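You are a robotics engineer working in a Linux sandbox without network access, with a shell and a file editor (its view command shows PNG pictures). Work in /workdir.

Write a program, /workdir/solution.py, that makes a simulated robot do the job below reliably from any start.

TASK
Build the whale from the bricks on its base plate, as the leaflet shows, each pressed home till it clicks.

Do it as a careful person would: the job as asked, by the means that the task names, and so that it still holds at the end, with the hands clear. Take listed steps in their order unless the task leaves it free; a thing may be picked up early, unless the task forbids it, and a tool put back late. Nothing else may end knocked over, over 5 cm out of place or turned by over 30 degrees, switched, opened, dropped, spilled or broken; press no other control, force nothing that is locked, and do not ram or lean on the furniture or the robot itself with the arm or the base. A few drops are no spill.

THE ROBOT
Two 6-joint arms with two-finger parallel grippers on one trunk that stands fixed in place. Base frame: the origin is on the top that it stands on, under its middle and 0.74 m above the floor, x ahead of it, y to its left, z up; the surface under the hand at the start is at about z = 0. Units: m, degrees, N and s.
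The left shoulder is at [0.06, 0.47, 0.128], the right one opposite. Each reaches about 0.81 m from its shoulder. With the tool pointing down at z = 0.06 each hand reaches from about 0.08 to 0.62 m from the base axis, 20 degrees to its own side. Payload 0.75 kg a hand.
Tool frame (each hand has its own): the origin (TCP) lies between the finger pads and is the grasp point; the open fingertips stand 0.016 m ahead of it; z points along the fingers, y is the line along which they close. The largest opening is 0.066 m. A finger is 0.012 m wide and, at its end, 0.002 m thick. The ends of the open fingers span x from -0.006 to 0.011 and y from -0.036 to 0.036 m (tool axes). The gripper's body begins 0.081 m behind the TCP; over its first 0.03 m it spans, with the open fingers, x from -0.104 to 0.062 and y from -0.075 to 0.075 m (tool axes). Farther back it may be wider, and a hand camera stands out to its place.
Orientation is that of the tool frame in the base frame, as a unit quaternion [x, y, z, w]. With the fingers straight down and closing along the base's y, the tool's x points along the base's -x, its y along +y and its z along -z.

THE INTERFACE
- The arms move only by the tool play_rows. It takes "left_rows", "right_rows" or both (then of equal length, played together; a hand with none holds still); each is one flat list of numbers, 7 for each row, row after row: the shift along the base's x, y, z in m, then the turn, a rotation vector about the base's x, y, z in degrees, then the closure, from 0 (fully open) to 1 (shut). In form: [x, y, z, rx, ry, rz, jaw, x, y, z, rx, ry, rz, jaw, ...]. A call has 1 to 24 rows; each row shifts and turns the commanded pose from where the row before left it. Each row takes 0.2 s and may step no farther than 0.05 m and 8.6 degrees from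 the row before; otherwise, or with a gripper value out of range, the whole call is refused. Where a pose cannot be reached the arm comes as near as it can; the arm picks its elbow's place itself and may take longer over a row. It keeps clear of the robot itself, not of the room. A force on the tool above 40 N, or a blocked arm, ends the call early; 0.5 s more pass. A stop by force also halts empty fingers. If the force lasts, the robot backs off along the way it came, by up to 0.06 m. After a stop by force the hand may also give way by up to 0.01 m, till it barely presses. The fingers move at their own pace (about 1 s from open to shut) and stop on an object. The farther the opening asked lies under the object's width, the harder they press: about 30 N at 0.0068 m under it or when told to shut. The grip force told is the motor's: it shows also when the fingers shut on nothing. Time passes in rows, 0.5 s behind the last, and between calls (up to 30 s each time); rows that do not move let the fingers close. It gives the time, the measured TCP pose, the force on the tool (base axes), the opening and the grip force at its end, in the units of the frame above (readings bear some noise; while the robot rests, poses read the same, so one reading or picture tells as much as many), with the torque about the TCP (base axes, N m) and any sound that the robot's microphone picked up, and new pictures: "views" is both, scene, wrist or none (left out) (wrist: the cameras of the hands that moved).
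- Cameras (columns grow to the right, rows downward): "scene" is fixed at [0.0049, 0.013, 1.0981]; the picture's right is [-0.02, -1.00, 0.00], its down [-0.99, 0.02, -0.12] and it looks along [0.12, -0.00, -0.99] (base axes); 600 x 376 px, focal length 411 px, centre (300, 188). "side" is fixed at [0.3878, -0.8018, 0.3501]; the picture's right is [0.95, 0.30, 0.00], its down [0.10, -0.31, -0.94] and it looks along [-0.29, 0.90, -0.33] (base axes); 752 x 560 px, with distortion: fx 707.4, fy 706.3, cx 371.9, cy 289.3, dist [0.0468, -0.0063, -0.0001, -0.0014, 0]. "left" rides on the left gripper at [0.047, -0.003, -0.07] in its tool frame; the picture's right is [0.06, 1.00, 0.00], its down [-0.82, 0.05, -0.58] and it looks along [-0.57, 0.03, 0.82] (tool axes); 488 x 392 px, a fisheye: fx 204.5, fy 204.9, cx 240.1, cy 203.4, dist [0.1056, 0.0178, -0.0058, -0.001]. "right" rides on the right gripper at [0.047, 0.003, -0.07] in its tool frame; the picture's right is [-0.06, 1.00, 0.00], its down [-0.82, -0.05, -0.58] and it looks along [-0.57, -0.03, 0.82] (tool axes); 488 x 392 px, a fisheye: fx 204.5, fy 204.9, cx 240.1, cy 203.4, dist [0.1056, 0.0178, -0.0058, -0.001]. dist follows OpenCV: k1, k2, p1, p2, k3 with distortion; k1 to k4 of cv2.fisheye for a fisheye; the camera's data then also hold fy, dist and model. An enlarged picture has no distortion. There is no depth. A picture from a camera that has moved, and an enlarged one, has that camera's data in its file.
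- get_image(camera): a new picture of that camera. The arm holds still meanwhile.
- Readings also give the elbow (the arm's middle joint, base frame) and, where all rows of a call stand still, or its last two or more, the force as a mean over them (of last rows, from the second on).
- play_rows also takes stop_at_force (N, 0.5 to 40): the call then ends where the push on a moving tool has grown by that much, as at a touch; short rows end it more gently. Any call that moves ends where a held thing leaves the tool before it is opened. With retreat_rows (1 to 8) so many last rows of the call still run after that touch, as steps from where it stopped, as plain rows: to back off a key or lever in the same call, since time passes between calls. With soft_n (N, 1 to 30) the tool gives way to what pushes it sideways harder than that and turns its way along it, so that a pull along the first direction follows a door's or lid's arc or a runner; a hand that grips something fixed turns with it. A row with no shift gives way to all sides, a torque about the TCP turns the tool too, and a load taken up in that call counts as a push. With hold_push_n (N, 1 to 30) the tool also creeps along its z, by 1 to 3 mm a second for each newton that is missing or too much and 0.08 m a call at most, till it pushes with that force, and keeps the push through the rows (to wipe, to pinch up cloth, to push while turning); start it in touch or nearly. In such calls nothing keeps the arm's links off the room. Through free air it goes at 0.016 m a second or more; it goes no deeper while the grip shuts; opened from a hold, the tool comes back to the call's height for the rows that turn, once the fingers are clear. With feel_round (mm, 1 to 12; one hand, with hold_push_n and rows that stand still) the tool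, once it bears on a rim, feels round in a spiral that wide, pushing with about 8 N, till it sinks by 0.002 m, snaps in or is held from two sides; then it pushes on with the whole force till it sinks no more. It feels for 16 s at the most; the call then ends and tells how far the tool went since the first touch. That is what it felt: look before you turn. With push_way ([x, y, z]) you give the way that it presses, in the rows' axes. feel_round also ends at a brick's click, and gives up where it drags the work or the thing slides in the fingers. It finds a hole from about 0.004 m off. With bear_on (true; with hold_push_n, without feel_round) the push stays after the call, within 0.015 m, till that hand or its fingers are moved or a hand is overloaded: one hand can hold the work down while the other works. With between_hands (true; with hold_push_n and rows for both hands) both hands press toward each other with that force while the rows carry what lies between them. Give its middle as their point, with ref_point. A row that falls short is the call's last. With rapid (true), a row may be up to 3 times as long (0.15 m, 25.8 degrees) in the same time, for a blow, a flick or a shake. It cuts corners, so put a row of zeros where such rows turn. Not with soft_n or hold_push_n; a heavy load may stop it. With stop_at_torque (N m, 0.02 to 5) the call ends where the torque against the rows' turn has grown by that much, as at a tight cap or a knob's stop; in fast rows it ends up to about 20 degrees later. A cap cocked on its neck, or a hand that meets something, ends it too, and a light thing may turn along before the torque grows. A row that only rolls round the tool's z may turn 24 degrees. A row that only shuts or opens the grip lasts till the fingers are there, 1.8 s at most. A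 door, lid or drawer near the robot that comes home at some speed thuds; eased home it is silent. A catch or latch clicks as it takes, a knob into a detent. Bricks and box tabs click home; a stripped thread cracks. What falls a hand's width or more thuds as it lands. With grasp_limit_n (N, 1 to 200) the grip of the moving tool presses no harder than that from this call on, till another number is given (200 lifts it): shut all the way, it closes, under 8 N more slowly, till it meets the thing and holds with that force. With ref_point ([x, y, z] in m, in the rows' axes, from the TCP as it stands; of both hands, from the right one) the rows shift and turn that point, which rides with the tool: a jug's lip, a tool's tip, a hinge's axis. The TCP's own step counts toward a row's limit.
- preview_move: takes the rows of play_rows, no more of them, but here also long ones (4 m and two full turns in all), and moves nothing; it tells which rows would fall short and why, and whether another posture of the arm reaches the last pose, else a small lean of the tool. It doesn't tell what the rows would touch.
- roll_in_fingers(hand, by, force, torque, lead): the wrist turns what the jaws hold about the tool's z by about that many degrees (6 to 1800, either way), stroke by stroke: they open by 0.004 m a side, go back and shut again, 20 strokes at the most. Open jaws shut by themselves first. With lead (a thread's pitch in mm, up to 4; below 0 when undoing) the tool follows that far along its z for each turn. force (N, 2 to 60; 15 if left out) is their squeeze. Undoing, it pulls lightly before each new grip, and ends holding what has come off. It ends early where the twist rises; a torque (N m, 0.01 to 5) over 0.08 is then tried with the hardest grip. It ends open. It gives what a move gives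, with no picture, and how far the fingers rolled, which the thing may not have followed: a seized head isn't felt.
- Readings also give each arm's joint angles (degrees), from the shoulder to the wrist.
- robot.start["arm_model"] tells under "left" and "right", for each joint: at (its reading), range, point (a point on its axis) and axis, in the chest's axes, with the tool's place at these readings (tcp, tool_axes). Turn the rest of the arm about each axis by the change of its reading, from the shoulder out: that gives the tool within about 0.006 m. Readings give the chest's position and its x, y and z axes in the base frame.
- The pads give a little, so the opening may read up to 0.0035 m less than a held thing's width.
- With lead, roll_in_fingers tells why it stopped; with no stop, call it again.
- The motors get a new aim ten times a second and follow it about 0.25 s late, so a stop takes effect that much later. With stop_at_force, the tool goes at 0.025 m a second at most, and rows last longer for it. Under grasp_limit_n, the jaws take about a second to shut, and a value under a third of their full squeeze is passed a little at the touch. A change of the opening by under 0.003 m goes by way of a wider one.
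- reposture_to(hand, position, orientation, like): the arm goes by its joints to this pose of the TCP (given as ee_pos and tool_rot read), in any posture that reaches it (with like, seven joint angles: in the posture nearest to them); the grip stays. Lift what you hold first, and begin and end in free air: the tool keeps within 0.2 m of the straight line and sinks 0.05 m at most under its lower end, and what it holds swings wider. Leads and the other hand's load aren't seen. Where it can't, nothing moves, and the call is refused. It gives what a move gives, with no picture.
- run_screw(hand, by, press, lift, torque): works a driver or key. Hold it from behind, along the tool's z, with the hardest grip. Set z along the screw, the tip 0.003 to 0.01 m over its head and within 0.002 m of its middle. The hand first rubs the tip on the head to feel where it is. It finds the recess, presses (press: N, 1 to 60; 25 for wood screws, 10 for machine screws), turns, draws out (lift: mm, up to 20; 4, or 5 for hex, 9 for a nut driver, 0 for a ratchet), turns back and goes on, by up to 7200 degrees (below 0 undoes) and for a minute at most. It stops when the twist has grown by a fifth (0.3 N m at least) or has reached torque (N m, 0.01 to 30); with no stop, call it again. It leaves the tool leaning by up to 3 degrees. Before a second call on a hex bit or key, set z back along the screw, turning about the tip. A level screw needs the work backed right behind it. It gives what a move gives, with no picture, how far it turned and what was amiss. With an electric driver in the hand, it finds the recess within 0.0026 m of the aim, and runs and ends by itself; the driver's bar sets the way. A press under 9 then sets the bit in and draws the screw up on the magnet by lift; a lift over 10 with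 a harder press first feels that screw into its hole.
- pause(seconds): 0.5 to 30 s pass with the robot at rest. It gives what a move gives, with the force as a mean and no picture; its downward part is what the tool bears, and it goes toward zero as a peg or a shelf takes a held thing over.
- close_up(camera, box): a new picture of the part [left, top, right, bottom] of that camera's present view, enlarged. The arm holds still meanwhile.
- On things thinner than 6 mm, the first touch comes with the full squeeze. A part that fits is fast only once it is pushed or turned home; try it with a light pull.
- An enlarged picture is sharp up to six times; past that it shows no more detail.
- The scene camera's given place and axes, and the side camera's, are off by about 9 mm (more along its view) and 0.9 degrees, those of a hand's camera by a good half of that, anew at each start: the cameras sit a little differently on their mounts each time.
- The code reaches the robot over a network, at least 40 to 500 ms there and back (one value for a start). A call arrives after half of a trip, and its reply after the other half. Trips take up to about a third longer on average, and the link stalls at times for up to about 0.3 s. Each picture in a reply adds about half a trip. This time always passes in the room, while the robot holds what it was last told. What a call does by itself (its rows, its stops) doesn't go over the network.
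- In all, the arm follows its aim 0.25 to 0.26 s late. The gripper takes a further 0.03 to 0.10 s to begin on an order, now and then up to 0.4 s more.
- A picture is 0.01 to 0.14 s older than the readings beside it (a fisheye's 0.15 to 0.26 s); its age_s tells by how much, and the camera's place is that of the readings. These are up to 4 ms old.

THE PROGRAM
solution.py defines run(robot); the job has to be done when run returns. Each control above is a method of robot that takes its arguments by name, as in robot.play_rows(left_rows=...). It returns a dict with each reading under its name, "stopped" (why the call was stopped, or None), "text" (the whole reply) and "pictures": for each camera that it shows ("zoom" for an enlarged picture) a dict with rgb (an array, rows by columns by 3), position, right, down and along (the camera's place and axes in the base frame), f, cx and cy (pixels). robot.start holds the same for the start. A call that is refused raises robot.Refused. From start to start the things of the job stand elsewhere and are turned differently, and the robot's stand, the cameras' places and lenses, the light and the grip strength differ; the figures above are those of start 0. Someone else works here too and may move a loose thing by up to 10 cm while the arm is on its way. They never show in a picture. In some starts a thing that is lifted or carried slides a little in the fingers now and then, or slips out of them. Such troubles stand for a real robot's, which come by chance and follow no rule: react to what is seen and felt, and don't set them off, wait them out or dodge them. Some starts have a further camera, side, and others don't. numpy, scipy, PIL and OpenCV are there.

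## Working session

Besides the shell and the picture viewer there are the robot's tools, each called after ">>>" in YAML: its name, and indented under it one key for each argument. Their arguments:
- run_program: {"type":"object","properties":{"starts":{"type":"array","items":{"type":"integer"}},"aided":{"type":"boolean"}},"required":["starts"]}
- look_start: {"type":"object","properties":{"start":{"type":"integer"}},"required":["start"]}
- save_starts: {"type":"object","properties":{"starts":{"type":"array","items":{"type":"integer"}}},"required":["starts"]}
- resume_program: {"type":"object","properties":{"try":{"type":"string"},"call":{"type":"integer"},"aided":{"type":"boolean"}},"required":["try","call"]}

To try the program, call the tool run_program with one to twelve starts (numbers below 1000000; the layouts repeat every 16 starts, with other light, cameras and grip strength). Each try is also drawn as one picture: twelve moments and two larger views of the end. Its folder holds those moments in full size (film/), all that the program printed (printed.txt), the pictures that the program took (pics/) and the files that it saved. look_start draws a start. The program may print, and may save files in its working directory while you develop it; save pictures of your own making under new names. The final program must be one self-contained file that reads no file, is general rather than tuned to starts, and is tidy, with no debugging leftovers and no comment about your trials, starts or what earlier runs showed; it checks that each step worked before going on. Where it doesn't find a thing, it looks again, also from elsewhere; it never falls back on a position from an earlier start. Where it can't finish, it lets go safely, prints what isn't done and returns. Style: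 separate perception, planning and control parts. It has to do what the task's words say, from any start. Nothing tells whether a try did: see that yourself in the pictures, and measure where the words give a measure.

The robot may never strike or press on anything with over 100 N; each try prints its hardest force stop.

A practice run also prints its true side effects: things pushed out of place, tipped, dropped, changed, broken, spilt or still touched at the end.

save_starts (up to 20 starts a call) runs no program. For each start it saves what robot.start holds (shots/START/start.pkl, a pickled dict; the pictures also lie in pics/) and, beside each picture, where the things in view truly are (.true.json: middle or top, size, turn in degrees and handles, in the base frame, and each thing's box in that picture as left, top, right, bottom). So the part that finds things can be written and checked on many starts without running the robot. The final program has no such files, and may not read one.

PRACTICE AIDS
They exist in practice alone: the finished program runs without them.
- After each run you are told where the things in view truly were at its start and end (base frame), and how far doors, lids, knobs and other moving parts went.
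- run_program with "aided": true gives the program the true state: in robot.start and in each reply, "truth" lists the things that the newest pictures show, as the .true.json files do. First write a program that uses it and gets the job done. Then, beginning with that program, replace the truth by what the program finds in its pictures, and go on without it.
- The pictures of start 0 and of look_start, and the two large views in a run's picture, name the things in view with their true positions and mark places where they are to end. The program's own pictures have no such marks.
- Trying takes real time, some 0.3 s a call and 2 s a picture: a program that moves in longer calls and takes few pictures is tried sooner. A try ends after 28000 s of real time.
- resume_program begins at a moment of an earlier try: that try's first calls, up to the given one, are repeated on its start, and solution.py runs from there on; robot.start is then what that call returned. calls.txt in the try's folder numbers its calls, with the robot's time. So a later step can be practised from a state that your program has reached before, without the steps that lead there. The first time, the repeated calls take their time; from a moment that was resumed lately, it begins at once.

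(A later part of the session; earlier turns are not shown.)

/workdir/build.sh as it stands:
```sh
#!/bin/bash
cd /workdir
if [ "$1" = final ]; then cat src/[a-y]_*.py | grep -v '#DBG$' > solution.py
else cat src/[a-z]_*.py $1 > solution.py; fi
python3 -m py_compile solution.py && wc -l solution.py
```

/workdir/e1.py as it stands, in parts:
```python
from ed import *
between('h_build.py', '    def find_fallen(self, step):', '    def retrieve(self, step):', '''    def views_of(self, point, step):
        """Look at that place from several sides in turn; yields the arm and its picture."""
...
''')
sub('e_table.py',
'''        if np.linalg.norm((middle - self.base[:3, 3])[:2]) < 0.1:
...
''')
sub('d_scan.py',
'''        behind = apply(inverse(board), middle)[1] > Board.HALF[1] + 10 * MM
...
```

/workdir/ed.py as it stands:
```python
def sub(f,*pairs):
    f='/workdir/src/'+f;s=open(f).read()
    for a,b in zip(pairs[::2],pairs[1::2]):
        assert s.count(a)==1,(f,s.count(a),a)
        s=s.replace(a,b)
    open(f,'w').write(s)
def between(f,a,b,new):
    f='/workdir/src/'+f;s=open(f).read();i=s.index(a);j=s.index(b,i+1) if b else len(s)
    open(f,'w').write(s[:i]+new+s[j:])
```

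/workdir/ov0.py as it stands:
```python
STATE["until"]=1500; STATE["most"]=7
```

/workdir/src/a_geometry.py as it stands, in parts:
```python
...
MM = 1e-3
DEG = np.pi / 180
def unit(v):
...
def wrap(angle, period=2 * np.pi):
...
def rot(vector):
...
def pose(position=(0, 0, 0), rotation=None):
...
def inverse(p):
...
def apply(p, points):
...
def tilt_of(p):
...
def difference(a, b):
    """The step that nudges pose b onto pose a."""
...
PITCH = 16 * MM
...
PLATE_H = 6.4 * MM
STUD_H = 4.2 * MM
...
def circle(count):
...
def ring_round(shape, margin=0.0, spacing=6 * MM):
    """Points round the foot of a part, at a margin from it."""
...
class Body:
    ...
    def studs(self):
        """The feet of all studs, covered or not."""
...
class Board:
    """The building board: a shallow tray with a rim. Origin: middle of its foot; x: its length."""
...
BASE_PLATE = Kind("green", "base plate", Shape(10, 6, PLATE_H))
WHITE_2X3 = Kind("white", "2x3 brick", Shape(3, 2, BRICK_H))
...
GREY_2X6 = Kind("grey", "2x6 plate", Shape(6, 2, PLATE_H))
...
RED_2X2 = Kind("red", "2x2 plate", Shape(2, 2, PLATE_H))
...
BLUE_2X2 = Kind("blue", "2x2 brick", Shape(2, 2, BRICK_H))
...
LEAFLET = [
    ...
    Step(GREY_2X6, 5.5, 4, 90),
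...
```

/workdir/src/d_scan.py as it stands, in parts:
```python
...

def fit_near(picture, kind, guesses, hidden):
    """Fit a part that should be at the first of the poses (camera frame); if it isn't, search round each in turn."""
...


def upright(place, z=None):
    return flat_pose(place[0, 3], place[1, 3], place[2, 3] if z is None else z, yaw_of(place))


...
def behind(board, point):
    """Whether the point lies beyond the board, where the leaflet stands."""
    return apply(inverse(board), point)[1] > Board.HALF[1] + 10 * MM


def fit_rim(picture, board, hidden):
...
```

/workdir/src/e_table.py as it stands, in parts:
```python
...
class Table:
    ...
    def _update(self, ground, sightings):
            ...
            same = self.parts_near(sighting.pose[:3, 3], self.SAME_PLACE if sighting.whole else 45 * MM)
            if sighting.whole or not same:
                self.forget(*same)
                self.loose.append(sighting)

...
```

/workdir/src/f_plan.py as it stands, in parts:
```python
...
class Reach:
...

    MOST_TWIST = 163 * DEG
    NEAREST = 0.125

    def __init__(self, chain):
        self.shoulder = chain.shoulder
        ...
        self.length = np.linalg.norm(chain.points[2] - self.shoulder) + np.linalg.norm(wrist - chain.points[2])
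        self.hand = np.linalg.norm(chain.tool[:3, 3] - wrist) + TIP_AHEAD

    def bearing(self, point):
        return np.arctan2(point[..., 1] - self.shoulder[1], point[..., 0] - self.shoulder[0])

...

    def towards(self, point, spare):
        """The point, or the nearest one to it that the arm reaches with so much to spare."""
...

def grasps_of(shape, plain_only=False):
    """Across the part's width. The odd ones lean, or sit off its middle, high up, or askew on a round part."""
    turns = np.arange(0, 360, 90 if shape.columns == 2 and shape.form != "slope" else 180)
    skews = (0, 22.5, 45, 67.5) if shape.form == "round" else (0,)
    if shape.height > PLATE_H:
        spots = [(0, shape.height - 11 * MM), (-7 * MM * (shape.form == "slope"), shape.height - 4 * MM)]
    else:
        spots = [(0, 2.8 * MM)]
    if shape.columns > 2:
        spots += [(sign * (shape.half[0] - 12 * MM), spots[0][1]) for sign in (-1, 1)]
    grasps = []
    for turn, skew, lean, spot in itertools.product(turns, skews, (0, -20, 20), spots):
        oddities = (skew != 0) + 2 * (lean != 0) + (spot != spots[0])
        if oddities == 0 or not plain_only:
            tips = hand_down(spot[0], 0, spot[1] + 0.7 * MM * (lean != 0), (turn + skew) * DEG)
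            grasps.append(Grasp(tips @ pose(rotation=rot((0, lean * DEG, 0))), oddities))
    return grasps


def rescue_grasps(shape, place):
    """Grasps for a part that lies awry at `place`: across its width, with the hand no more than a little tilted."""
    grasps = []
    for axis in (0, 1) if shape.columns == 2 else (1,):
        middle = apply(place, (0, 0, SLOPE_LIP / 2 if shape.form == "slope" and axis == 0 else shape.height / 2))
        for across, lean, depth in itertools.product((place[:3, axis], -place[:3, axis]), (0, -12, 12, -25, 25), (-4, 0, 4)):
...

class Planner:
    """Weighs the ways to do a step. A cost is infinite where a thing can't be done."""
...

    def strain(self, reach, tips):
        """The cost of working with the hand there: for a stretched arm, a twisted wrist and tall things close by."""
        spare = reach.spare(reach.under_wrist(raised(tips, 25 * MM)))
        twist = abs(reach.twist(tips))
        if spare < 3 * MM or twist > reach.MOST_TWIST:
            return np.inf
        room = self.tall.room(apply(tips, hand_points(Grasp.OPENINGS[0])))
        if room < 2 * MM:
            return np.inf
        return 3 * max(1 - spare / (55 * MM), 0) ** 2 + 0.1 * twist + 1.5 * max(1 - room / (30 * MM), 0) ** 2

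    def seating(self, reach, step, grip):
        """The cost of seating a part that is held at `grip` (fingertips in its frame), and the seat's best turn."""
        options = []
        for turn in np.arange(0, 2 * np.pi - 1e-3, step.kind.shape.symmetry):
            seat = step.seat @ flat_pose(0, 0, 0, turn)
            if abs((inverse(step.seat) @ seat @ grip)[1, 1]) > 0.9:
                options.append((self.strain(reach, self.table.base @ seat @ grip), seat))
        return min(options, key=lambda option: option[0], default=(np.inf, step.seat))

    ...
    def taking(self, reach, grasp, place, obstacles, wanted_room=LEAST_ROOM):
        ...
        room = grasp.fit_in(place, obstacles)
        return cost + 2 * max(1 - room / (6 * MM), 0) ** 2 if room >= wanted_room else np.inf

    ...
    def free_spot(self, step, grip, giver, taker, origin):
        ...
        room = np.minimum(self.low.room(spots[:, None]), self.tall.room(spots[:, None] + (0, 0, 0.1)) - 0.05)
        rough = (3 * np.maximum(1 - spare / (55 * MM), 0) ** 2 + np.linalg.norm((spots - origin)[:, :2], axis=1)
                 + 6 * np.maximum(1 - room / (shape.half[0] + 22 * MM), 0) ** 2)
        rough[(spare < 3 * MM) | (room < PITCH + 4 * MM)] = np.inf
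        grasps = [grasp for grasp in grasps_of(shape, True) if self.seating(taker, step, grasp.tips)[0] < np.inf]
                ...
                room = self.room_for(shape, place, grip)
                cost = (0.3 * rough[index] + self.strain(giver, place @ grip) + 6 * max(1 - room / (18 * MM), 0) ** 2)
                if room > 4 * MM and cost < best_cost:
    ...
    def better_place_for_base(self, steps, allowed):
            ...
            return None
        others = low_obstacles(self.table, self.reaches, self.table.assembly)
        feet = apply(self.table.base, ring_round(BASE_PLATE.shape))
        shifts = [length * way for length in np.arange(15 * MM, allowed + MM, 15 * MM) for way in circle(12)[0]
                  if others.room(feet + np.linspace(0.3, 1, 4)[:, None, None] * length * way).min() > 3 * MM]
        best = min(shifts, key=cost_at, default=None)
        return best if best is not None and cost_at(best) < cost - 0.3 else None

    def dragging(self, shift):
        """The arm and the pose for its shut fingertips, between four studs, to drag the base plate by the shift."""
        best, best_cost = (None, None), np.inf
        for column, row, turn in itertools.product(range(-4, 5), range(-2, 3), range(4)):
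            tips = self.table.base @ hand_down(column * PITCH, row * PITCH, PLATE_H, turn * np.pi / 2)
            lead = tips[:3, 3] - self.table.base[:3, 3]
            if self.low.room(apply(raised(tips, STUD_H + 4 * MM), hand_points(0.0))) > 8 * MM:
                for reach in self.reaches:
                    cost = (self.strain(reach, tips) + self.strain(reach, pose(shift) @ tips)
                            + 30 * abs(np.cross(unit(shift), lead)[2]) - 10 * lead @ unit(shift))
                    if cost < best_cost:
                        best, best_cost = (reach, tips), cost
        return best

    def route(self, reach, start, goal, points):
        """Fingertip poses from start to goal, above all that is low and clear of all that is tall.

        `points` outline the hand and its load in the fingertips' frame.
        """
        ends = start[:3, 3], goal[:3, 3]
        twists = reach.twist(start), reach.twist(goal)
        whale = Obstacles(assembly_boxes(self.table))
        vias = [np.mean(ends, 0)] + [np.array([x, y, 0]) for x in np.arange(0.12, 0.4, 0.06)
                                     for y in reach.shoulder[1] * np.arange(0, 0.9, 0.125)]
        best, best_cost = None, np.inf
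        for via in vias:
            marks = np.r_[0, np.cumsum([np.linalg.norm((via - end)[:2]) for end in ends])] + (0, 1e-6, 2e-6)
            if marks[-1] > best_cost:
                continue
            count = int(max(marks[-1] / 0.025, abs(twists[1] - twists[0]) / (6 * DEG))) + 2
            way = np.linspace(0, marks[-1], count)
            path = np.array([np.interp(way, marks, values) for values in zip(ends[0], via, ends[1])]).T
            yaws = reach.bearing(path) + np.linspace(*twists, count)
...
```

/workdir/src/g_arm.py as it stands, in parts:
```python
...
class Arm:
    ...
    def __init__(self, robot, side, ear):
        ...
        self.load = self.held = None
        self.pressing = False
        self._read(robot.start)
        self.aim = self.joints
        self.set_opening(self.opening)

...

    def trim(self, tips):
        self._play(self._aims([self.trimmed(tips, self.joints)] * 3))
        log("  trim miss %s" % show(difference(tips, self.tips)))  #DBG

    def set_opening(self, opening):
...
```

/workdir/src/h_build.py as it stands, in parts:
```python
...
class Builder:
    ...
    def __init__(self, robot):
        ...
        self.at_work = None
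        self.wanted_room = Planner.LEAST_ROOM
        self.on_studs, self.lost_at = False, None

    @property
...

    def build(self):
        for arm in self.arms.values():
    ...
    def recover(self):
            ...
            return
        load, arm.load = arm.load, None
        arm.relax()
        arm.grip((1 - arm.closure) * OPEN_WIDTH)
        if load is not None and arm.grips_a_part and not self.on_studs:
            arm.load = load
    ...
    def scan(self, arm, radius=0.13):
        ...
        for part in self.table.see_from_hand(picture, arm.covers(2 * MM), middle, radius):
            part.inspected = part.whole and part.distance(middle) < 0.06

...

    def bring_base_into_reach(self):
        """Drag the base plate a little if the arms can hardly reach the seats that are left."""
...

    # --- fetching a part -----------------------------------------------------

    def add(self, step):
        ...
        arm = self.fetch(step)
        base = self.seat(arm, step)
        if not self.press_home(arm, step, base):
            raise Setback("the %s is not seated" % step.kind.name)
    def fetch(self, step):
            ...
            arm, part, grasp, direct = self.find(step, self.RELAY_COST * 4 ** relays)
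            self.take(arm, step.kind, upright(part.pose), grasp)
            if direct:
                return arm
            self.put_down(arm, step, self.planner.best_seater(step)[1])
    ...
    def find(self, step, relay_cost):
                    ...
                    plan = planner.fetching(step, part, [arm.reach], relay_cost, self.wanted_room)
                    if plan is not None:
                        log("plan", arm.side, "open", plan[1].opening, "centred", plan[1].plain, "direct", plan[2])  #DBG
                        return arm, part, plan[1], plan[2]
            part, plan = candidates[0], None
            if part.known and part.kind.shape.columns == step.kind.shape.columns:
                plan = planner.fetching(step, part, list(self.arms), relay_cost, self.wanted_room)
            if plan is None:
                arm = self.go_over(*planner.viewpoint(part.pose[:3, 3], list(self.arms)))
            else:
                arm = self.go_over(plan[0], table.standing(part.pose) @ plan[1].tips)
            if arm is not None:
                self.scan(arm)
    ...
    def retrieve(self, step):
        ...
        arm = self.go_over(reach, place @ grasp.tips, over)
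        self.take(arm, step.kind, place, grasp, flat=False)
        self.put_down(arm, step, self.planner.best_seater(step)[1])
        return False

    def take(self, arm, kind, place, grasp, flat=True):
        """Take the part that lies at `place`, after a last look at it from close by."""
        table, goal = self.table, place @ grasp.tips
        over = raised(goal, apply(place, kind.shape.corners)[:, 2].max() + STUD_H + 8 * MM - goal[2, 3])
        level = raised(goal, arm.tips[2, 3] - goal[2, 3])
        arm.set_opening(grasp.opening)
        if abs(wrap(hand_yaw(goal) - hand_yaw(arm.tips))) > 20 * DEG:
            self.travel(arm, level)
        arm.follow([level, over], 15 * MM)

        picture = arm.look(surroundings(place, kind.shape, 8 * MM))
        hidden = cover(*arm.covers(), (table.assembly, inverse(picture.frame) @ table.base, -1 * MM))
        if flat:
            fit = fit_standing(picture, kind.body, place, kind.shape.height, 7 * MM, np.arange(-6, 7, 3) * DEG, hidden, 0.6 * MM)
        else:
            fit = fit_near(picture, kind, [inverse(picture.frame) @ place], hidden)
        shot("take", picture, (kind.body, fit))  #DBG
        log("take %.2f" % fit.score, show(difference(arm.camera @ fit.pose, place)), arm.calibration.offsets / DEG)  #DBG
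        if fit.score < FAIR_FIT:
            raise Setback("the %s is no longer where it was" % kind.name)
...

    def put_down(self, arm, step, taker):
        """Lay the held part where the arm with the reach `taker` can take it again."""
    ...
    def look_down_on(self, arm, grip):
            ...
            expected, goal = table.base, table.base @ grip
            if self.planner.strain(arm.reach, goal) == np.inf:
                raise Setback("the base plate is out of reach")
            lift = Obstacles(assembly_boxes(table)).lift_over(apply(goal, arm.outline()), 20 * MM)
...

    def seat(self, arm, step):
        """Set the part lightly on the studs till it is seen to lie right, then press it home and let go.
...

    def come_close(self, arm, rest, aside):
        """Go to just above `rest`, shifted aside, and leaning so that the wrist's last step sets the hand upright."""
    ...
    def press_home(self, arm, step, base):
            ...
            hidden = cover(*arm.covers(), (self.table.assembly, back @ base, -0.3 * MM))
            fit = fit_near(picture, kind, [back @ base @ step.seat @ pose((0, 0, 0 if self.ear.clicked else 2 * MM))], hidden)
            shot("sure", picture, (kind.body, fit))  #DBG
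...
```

```bash
cd /workdir && cp -r src src_025 && cat > e2.py <<'EOF'
from ed import *
# --- perception
between('d_scan.py','def fit_near(','def upright(','''def fit_near(picture, kind, guesses, hidden, steady=False):
    """Fit a part that should be at the first of the poses (camera frame); if it isn't, search round each in turn.

    Of a part that is not likely to have moved (`steady`), a fit has to match the better the farther off it lies.
    """
    def merit(fit):
        off = difference(fit.pose, guesses[0])
        return fit.score - steady * min(np.linalg.norm(off[:3]) / (80 * MM) + np.linalg.norm(off[3:]) / (170 * DEG), 0.15)

    spread, tight = information_of(8 * MM, 5 * DEG), information_of(0.5 * MM, 0.8 * DEG)
    fits = [fit_edges(picture, kind.body, guesses[0], spread, hidden)]
    if steady:
        fits.append(fit_edges(picture, kind.body, guesses[0], tight, hidden, widths=(0.6, 0.3, 0.15)))
    for guess in guesses:
        if max(fit.score for fit in fits) < (0.6 if guess is guesses[0] else 0.52):
            found = search_edges(picture, kind.body, guess, kind.shape.height, 12 * MM, np.arange(-9, 10, 3) * DEG,
                                 (-4 * MM, 0, 4 * MM), hidden)
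            fits += [fit_edges(picture, kind.body, place, spread, hidden) for _, place in found]
    return max(fits, key=merit)


''')
sub('d_scan.py','''    """Whether the point lies beyond the board, where the leaflet stands."""
    return apply(inverse(board), point)[1] > Board.HALF[1] + 10 * MM
''','''    """Whether the point lies beyond the board, where the leaflet stands."""
    along, across, _ = apply(inverse(board), point)
    return across > Board.HALF[1] + 10 * MM and abs(along) < 0.28
''')
sub('e_table.py','''            if sighting.whole or not same:
                self.forget(*same)
''','''            sure = [part.kind for part in same if part.inspected and part.score > Sighting.CLEAR]
            sighting.inspected = sighting.kind in sure
            if (sighting.whole or not same) and (ground.close or not sure):
                self.forget(*same)
''')
# --- planning
sub('f_plan.py','''    MOST_TWIST = 163 * DEG
    NEAREST = 0.125
''','''    MOST_TWIST = 163 * DEG
    NEAREST = 0.125
    TWISTS, NEAREST_LOW = np.array([0, 45, 130, 180]) * DEG, np.array([138, 177, 177, 158]) * MM
''','''        self.hand = np.linalg.norm(chain.tool[:3, 3] - wrist) + TIP_AHEAD
''','''        self.hand = np.linalg.norm(chain.tool[:3, 3] - wrist) + TIP_AHEAD
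        self.caution = 0.0
''','''    def towards(self, point, spare):''','''    def leeway(self, tips):
        """How much nearer to the arm's own column a low hand could come; how near depends on the wrist's twist."""
        body, wrist = np.linalg.norm((apply(tips, [(0, 0, -0.09), (0, 0, -self.hand)]) - self.shoulder)[:, :2], axis=1)
        nearest = np.interp(abs(self.twist(tips)), self.TWISTS, self.NEAREST_LOW)
        return min(body - nearest, wrist - self.NEAREST_LOW[0]) - self.caution

    def towards(self, point, spare):''')
between('f_plan.py','def grasps_of(','def rescue_grasps(','''def grasps_of(shape, plain_only=False):
    """Plain grasps go across the part's middle. The odd ones lean, or sit off the middle, high up, askew or lengthwise."""
    low = 2.8 * MM
    level = shape.height - 11 * MM if shape.height > PLATE_H else low
    ways = [(0, level, 0, 0)]
    if shape.height > PLATE_H:
        ways.append((-7 * MM * (shape.form == "slope"), shape.height - 4 * MM, 0, 1))
    if shape.columns > 2:
        ways += [(sign * (shape.half[0] - 12 * MM), level, 0, 1) for sign in (-1, 1)]
    elif shape.form == "slope":
        ways.append((0, low, 90, 2))
    else:
        ways += [(x, z, 90, odd) for x, z, _, odd in ways]
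    if shape.form == "round":
        ways += [(x, z, turn + skew, odd + 1) for x, z, turn, odd in ways for skew in (22.5, 45, 67.5)]
    grasps = []
    for (x, z, turn, odd), back, lean in itertools.product(ways, (0, 180), (0, -20, 20)):
        if not (plain_only and (odd or lean)):
            tips = hand_down(x, 0, z + 0.7 * MM * (lean != 0), (turn + back) * DEG)
            grasps.append(Grasp(tips @ pose(rotation=rot((0, lean * DEG, 0))), odd + 2 * (lean != 0)))
    return grasps


''')
between('f_plan.py','    def strain(self','    def seating(','''    def strain(self, reach, tips):
        """The cost of working with the hand there: for a stretched, folded or twisted arm and tall things close by."""
        spare, leeway = reach.spare(reach.under_wrist(raised(tips, 25 * MM))), reach.leeway(tips)
        twist = abs(reach.twist(tips))
        if spare < 3 * MM or leeway < 0 or twist > reach.MOST_TWIST:
            return np.inf
        room = self.tall.room(apply(tips, hand_points(Grasp.OPENINGS[0])))
        if room < 2 * MM:
            return np.inf
        return (3 * want_of(spare, 55 * MM) + 3 * want_of(leeway, 20 * MM) + 1.5 * want_of(room, 30 * MM)
                + 0.1 * twist + want_of(reach.MOST_TWIST - twist, 13 * DEG))

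    def attainable(self, reach, tips):
        """Whether the hand can get there at all, without the margins that a plan keeps."""
        return (reach.spare(reach.under_wrist(raised(tips, 10 * MM))) > 0
                and abs(reach.twist(tips)) < reach.MOST_TWIST + 6 * DEG
                and self.tall.room(apply(tips, hand_points(2 * PITCH))) > 0)

''')
sub('f_plan.py','class Planner:','''def want_of(amount, enough):
    """A cost that rises from 0 to 1 as an amount falls from enough to nothing."""
    return np.maximum(1 - amount / enough, 0) ** 2


class Planner:''',
'cost + 2 * max(1 - room / (6 * MM), 0) ** 2 if','cost + 2 * want_of(room, 6 * MM) if',
'''        rough = (3 * np.maximum(1 - spare / (55 * MM), 0) ** 2 + np.linalg.norm((spots - origin)[:, :2], axis=1)
                 + 6 * np.maximum(1 - room / (shape.half[0] + 22 * MM), 0) ** 2)
''','''        folded = np.linalg.norm((spots - taker.shoulder)[:, :2], axis=1) - taker.NEAREST_LOW.max()
        rough = (3 * want_of(spare, 55 * MM) + 3 * want_of(folded, 30 * MM) + 6 * want_of(room, shape.half[0] + 22 * MM)
                 + np.linalg.norm((spots - origin)[:, :2], axis=1))
''','cost = (0.3 * rough[index] + self.strain(giver, place @ grip) + 6 * max(1 - room / (18 * MM), 0) ** 2)',
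'cost = 0.3 * rough[index] + self.strain(giver, place @ grip) + 6 * want_of(room, 18 * MM)')
between('f_plan.py','        others = low_obstacles(self.table, self.reaches, self.table.assembly)','    def route(','''        others = low_obstacles(self.table, self.reaches, self.table.assembly)
        shifts = free_shifts(BASE_PLATE.shape, self.table.base, others, np.arange(15 * MM, allowed + MM, 15 * MM), 3 * MM)
        best = min(shifts, key=cost_at, default=None)
        return best if best is not None and cost_at(best) < cost - 0.3 else None

    def dragging(self, place, grips, shift):
        """How to drag the thing at `place` by the shift with shut fingertips: the cost, the arm and the best grip."""
        options = [(np.inf, None, None)]
        for grip in grips:
            tips = place @ grip
            lead = tips[:3, 3] - place[:3, 3]
            if self.low.room(apply(raised(tips, STUD_H + 4 * MM), hand_points(0.0))) > 8 * MM:
                veering = 30 * abs(np.cross(unit(shift), lead)[2]) - 10 * lead @ unit(shift)
                options += [(self.strain(reach, tips) + self.strain(reach, pose(shift) @ tips) + veering, reach, grip)
                            for reach in self.reaches]
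        return min(options, key=lambda option: option[0])

    def dragging_base(self, shift):
        grips = [hand_down(column * PITCH, row * PITCH, PLATE_H, turn * np.pi / 2)
                 for column, row, turn in itertools.product(range(-4, 5), range(-2, 3), range(4))]
        return self.dragging(self.table.base, grips, shift)[1:]

    def freeing(self, part):
        """How to drag a part to where the fingers get round it: (arm's reach, grip, shift), or None."""
        shape, place = part.kind.shape, self.table.standing(part.pose)
        others, grasps = low_obstacles(self.table, self.reaches, part), grasps_of(shape, plain_only=True)
        middle = shape.studs[:, 0].mean() + PITCH / 2 * (shape.columns % 2)
        grips = [hand_down(middle, 0, shape.height, turn * DEG) for turn in range(0, 360, 30)]
        best, best_cost = None, np.inf
        for shift in free_shifts(shape, place, others, np.array([25, 50, 80]) * MM, 0.0):
            cost = 10 * np.linalg.norm(shift) + min(self.taking(reach, grasp, pose(shift) @ place, others, 4 * MM)
                                                    for reach in self.reaches for grasp in grasps)
            if cost < best_cost:
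                strain, reach, grip = self.dragging(place, grips, shift)
                if cost + strain < best_cost:
                    best, best_cost = (reach, grip, shift), cost + strain
        return best

''')
sub('f_plan.py','def want_of(','''def free_shifts(shape, place, obstacles, lengths, margin):
    """The shifts of these lengths by which a thing can slide from its place without meeting anything."""
    feet, shares = apply(place, ring_round(shape)), np.linspace(0.2, 1, 5)[:, None, None]
    return [length * way for length in lengths for way in circle(12)[0]
            if obstacles.room(feet + shares * length * way).min() > margin]


def want_of(''')
# --- arm
sub('g_arm.py','''    def trim(self, tips):
        self._play(self._aims([self.trimmed(tips, self.joints)] * 3))
        log("  trim miss %s" % show(difference(tips, self.tips)))  #DBG
''','''    def settle(self, tips, slack):
        """Make up what the fingertips miss of that pose, till their height is within the slack. False if held up."""
        held_up = 0
        for attempt in range(6):
            miss = difference(self.tips, tips)
            held_up = held_up + 1 if miss[2] > 2.5 * MM else 0
            close = np.linalg.norm(miss[:2]) < 2 * MM and abs(miss[2]) < slack + 0.15 * MM * attempt
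            if close or held_up == 2 or miss[2] > 6 * MM or attempt == 5:
                return not held_up
            self._play(self._aims([self.trimmed(tips, self.joints)] * 3))
            log("  trim miss %s" % show(difference(tips, self.tips)))  #DBG
''','''        self.pressing = False
        self._read(robot.start)''','''        self.pressing = self.stopped = False
        self._read(robot.start)''','''            self.aim = self.joints
            if reply["stopped"]:''','''            self.aim, self.stopped = self.joints, bool(reply["stopped"])
            if self.stopped:''')
# --- job
sub('h_build.py','''            self.wanted_room = Planner.LEAST_ROOM
            self.lost_at, self.ear.clicked = None, False
''','''            self.drop_caution()
            self.lost_at, self.ear.clicked = None, False
''','''    def build(self):''','''    def drop_caution(self):
        self.wanted_room = Planner.LEAST_ROOM
        for reach in self.arms:
            reach.caution = 0.0

    def build(self):''','''        load, arm.load = arm.load, None
        arm.relax()
''','''        load, arm.load = arm.load, None
        caught = self.on_studs or arm.stopped
        arm.relax()
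''','arm.grips_a_part and not self.on_studs:','arm.grips_a_part and not caught:',
'''            part.inspected = part.whole and part.distance(middle) < 0.06''','''            part.inspected |= part.whole and part.distance(middle) < 0.06''')
between('h_build.py','    def bring_base_into_reach(','    # --- fetching a part','''    # --- dragging things into reach ------------------------------------------

    def drag(self, arm, tips, shift):
        """Set the shut fingertips among the studs of a thing and drag it by the shift."""
        arm.grip(0.0)
        arm.follow([raised(tips, arm.tips[2, 3] - tips[2, 3]), raised(tips, STUD_H + 4 * MM)], 10 * MM)
        arm.hop(tips, 2.0)
        arm.drag(shift, 3.0)
        arm.relax()
        arm.rise(20 * MM)
        arm.set_opening(OPEN_WIDTH)

    def bring_base_into_reach(self):
        """Drag the base plate a little if the arms can hardly reach the seats that are left."""
        shift = self.planner.better_place_for_base(LEAFLET[len(self.table.built):], 45 * MM)
        reach, grip = (None, None) if shift is None else self.planner.dragging_base(shift)
        if reach is None:
            return
        log("drag base", shift / MM)  #DBG
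        arm = self.arms[reach]
        arm.set_opening(OPEN_WIDTH)
        self.look_down_on(arm, grip)
        self.drag(arm, self.table.base @ grip, shift)
        self.table.base = pose(shift) @ self.table.base
        self.look_down_on(arm, grip)

    def drag_free(self, part):
        """Drag a part to where the fingers get round it; returns the arm, which then stands over it."""
        way = self.planner.freeing(part)
        if way is None:
            self.drop_caution()
            raise Setback("the fingers can't get round the %s" % part.kind.name)
        reach, grip, shift = way
        log("drag part", shift / MM)  #DBG
        place = self.table.standing(part.pose)
        place = self.close_in(self.go_over(reach, place @ grip), part.kind, place, grip)
        self.drag(self.arms[reach], place @ grip, shift)
        self.table.note(part.kind, pose(shift) @ place)
        self.drop_caution()
        return self.go_over(reach, pose(shift) @ place @ grip)

''')
sub('h_build.py','''            self.take(arm, step.kind, upright(part.pose), grasp)
            if direct:''','''            self.take(arm, step.kind, upright(part.pose), grasp)
            self.lift(arm)
            if direct:''','''            if plan is None:
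                arm = self.go_over(*planner.viewpoint(part.pose[:3, 3], list(self.arms)))
            else:
                arm = self.go_over(plan[0], table.standing(part.pose) @ plan[1].tips)
''','''            if plan is not None:
                arm = self.go_over(plan[0], table.standing(part.pose) @ plan[1].tips)
            elif part.inspected:
                arm = self.drag_free(part)
            else:
                arm = self.go_over(*planner.viewpoint(part.pose[:3, 3], list(self.arms)))
''','''        self.take(arm, step.kind, place, grasp, flat=False)
        self.put_down(arm, step, self.planner.best_seater(step)[1])
        return False
''','''        self.take(arm, step.kind, place, grasp, flat=False)
        if aside < PITCH and not self.comes_free(arm):
            return self.press_home(arm, step, self.press_on(arm, step, table.base, height))
        self.lift(arm)
        self.put_down(arm, step, self.planner.best_seater(step)[1])
        return False

    def comes_free(self, arm):
        """Raise the held part a little and see whether the base plate stays down; if it comes along, go back."""
        start, area = arm.tips, surroundings(self.table.base, BASE_PLATE.shape, 15 * MM)
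        self.on_studs = True
        base = self.measure_base(arm, arm.look(area), self.table.base, arm.covers())
        arm.rise(10 * MM)
        picture = arm.look(area)
        fit = fit_edges(picture, self.table.assembly, inverse(picture.frame) @ base, information_of(8 * MM, 3 * DEG),
                        cover(*arm.covers()))
        moved = difference(picture.frame @ fit.pose, base)
        log("comes free %.2f" % fit.score, show(moved))  #DBG
        self.on_studs = fit.score < FAIR_FIT or moved[2] > 4 * MM or np.linalg.norm(moved[3:5]) > 2.5 * DEG
        if self.on_studs:
            arm.follow([start], 5 * MM)
        return not self.on_studs
''')
between('h_build.py','    def take(self','    def put_down(','''    def close_in(self, arm, kind, place, grip, flat=True):
        """Bring the fingers just above the part at `place` and look at it once more; returns its pose."""
        table, goal = self.table, place @ grip
        over = raised(goal, apply(place, kind.shape.corners)[:, 2].max() + STUD_H + 8 * MM - goal[2, 3])
        level = raised(goal, arm.tips[2, 3] - goal[2, 3])
        if abs(wrap(hand_yaw(goal) - hand_yaw(arm.tips))) > 20 * DEG:
            self.travel(arm, level)
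        arm.follow([level, over], 15 * MM)
        picture = arm.look(surroundings(place, kind.shape, 8 * MM))
        hidden = cover(*arm.covers(), (table.assembly, inverse(picture.frame) @ table.base, -1 * MM))
        if flat:
            fit = fit_standing(picture, kind.body, place, kind.shape.height, 7 * MM, np.arange(-6, 7, 3) * DEG, hidden, 0.6 * MM)
        else:
            fit = fit_near(picture, kind, [inverse(picture.frame) @ place], hidden)
        shot("take", picture, (kind.body, fit))  #DBG
        log("take %.2f" % fit.score, show(difference(arm.camera @ fit.pose, place)), arm.calibration.offsets / DEG, "leeway %.0f" % (arm.reach.leeway(goal) / MM))  #DBG
        if fit.score < FAIR_FIT:
            raise Setback("the %s is no longer where it was" % kind.name)
        return upright(arm.learn_from(fit, floor=floor_at(table.board, place[:3, 3]))) if flat else arm.camera @ fit.pose

    def take(self, arm, kind, place, grasp, flat=True):
        """Shut the fingers on the part that lies at `place`."""
        arm.set_opening(grasp.opening)
        place = self.close_in(arm, kind, place, grasp.tips, flat)
        goal = place @ grasp.tips
        arm.follow([raised(goal, arm.tips[2, 3] - goal[2, 3]), goal], 8 * MM)
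        if not arm.settle(goal, 0.9 * MM if grasp.tips[2, 3] < PLATE_H else 2 * MM):
            if arm.reach.leeway(goal) < 15 * MM:
                arm.reach.caution += max(arm.reach.leeway(goal), 0) + 4 * MM
            else:
                self.wanted_room += 1.5 * MM
            raise Setback("the fingers don't get down beside the %s" % kind.name)
        arm.grip(0.0)
        log("grip %.1f" % (arm.opening / MM), show(difference(goal, arm.tips)))  #DBG
        if not arm.grips_a_part:
            raise Setback("the fingers missed the %s" % kind.name)
        arm.load, arm.held = kind, inverse(arm.tips) @ place
        arm.held[1, 3] = inverse(grasp.tips)[1, 3]
        self.on_studs, self.lost_at = False, None
        self.table.forget(*self.table.parts_near(place[:3, 3], Table.SAME_PLACE))

    def lift(self, arm):
        arm.rise(22 * MM)
        self.ear.clicked = False
        self.measure_grip(arm, arm.look(surroundings(arm.tips @ arm.held, arm.load.shape, 8 * MM)), steady=False)

    def measure_grip(self, arm, picture, base=None, steady=True):
        """See how the part sits in the fingers; it may have slid or swung. The whale on `base` may hide some of it."""
        kind = arm.load
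        swings = [pose(rotation=rot((0, angle * DEG, 0))) for angle in (0, -14, 14, -28, 28)]
        whale = [] if base is None else [(self.table.assembly, inverse(picture.frame) @ base, -0.5 * MM)]
        fit = fit_near(picture, kind, [inverse(arm.mount) @ swing @ arm.held for swing in swings],
                       cover(arm.covers()[0], *whale), steady)
        shot("held", picture, (kind.body, fit))  #DBG
        log("  held %.2f" % fit.score, "slid", show(difference(arm.mount @ fit.pose, arm.held)), "at", (arm.mount @ fit.pose)[:3, 3] / MM)  #DBG
        if fit.score < FAIR_FIT - 0.07:
            raise Setback("the %s is not to be seen in the fingers" % kind.name)
        arm.held = arm.mount @ fit.pose

''')
sub('h_build.py','''            if self.planner.strain(arm.reach, goal) == np.inf:
                raise Setback("the base plate is out''','''            if not self.planner.attainable(arm.reach, goal):
                raise Setback("the base plate is out''',
'''        base = self.seat(arm, step)
        if not self.press_home(arm, step, base):''','''        base = self.press_on(arm, step, *self.set_on(arm, step))
        if not self.press_home(arm, step, base):''',
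'''0 if self.ear.clicked else 2 * MM))], hidden)''','''0 if self.ear.clicked else 2 * MM))], hidden, True)''')
between('h_build.py','    def seat(self','    def come_close(','''    def set_on(self, arm, step):
        """Set the part lightly on the studs till it is seen to lie right. Returns the base plate's pose and the gap.

        Each landing that misses shifts the aim of the next ones.
        """
        table, shape = self.table, step.kind.shape
        seat = self.planner.seating(arm.reach, step, inverse(arm.held))[1]
        base = self.look_down_on(arm, seat @ inverse(arm.held))
        landings, just_landed, bias = 0, False, np.zeros(2)
        for _ in range(20):
            lies = inverse(base @ seat) @ arm.tips @ arm.held
            aside, height = lie_of(shape, lies)
            room = finger_room(table, seat @ inverse(arm.held))
            if just_landed:
                bias = np.clip(bias - (0.7 if landings > 1 else 0.25) * lies[:2, 3], -4 * MM, 4 * MM)
            rest = base @ seat @ pose((*bias, self.RESTING)) @ inverse(arm.held)
            self.on_studs = height < self.ENTERED and aside < 2 * MM
            allowed = np.interp(landings, (2, 8), (0.6 * MM, 1.0 * MM))
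            if (self.on_studs and room > 0) or (aside < allowed and height < self.RESTING + 0.6 * MM):
                return base, height
            if not self.on_studs and (room < -3.4 * MM or not self.planner.attainable(arm.reach, rest)):
                raise Setback("the %s has slid too far in the fingers" % step.kind.name)
            lean = tilt_of(inverse(rest) @ arm.tips_at(arm.trimmed(rest, arm.joints)))
            just_landed = height < 12 * MM and lean < 1.6 * DEG
            if just_landed:
                self.on_studs, landings = True, landings + 1
                arm.hop(rest, 3.0)
            else:
                self.come_close(arm, rest, base @ side_step(table, step) @ inverse(base))
            picture = arm.look(surroundings(base @ seat, shape, 22 * MM))
            self.measure_grip(arm, picture, base)
            base = self.measure_base(arm, picture, base, arm.covers())
        raise Setback("the %s does not find its studs" % step.kind.name)

    def press_on(self, arm, step, base, gap):
        """Press the held part down by the gap and let go; only lightly where the fingers would jam among the studs."""
        self.on_studs, bottom = True, arm.tips[2, 3] - gap
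        if finger_room(self.table, inverse(base) @ raised(arm.tips, -gap)) <= 0:
            arm.press(4.5, 0.0)
        else:
            for force in (min(7 + 2.8 * len(studs_under(self.table, step)), 30), 33):
                arm.press(force, max(arm.tips[2, 3] - bottom, 0))
                if self.ear.clicked:
                    break
        self.lost_at = arm.tips[:3, 3]
        self.let_go(arm, 39 * MM)
        return base

''')
EOF
python3 e2.py && ./build.sh ov0.py && OMP_NUM_THREADS=1 timeout 550 python3 t11.py
```

```text
2518 solution.py
 0 n12 0.9:0.1 L>! L R L R R L>! R> L L L L t5
 1 n12 0.8:0.1 L> L> R L> R R R R L> R L>! R t6
 2 n12 2.2:0.7 L L R L L(4.6) R L>! R L L L R t3
 3 n12 1.0:0.1 L L R L R R L>! L L L>! L R t3
 4 n12 0.5:0.1 L L L L R R L R L L L R t2
 5 n12 0.4:0.1 L> L> R R R R L> R L> L> L> R t6
 6 n12 0.9:0.3 L> L R R(2.8) R R>! L R L L> L>! R t5
 7 n12 0.7:0.1 L L> R L> L R L> R L> L> L R(4.3) t5
 8 n12 0.5:0.1 L L R L R R L R L L> L R t3
 9 n12 2.8:1.2 L L R> L R> R> L R> L L L R> t6
10 n12 1.1:0.1 L L L L R> R>! L R> L L L R> t6
11 n12 4.3:1.3 L> L R L>! L> R L R> L L> L> R t7
12 n12 1.6:0.5 L L L L> L R> L R L> L L R> t5
13 n12 0.8:0.1 L> L> R L> R R L> R R L> L> R t7
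14 n12 25.8:[-21.21 -21.21   0.  ]0.7 L> L> R L> R R L> R L> R L> R t8
15 n12 0.8:0.1 L L R> L R>(3.0) L L R> L R> L L t4
```

```bash
cd /workdir && cat > e3.py <<'EOF'
from ed import *
sub('h_build.py','''        over = raised(goal, apply(place, kind.shape.corners)[:, 2].max() + STUD_H + 8 * MM - goal[2, 3])
''','''        over = raised(goal, max(apply(place, kind.shape.corners)[:, 2].max() + STUD_H + 8 * MM - goal[2, 3],
                                self.planner.low.lift_over(apply(goal, arm.outline()), 0.0) + 5 * MM))
''')
EOF
python3 e3.py && cat > ovx.py <<'EOF'
STATE["until"]=420; STATE["most"]=4
def _build(self):
    for arm in self.arms.values():
        self.park(arm)
    self.persist(self.get_bearings)
    table = self.table
    known = [p for p in table.loose if p.known]
    part = min(known, key=lambda p: min(p.distance(r.shoulder) for r in self.arms))
    log("NEAREST", part)
    step = next(s for s in LEAFLET if s.kind is part.kind)
    table.forget(*[p for p in table.candidates(step.kind) if p is not part])
    def relay():
        arm, part, grasp, direct = self.find(step, 1.3)
        log("grasp", show(grasp.tips), grasp.oddities)
        self.take(arm, step.kind, upright(part.pose), grasp)
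        self.lift(arm)
        self.put_down(arm, step, self.planner.best_seater(step)[1])
    self.persist(relay)
    save()
    kinds = [BLUE_SLOPE, BLUE_ROUND, RED_2X2, WHITE_2X3, GREY_2X6, BLUE_2X2]
    step = next(s for s in LEAFLET if s.kind is kinds[int(abs(table.base[0, 3]) * 1e6) % 6])
    def dragged():
        arm, part, grasp, direct = self.find(step, 1.3)
        log("DRAG", part)
        arm = self.drag_free(part)
        self.scan(arm)
    self.persist(dragged)
    save()
    self.persist(self.add, LEAFLET[0])
    table.built.append(LEAFLET[0])
Builder.build = _build
EOF
./build.sh ovx.py
```

```text
2549 solution.py
```

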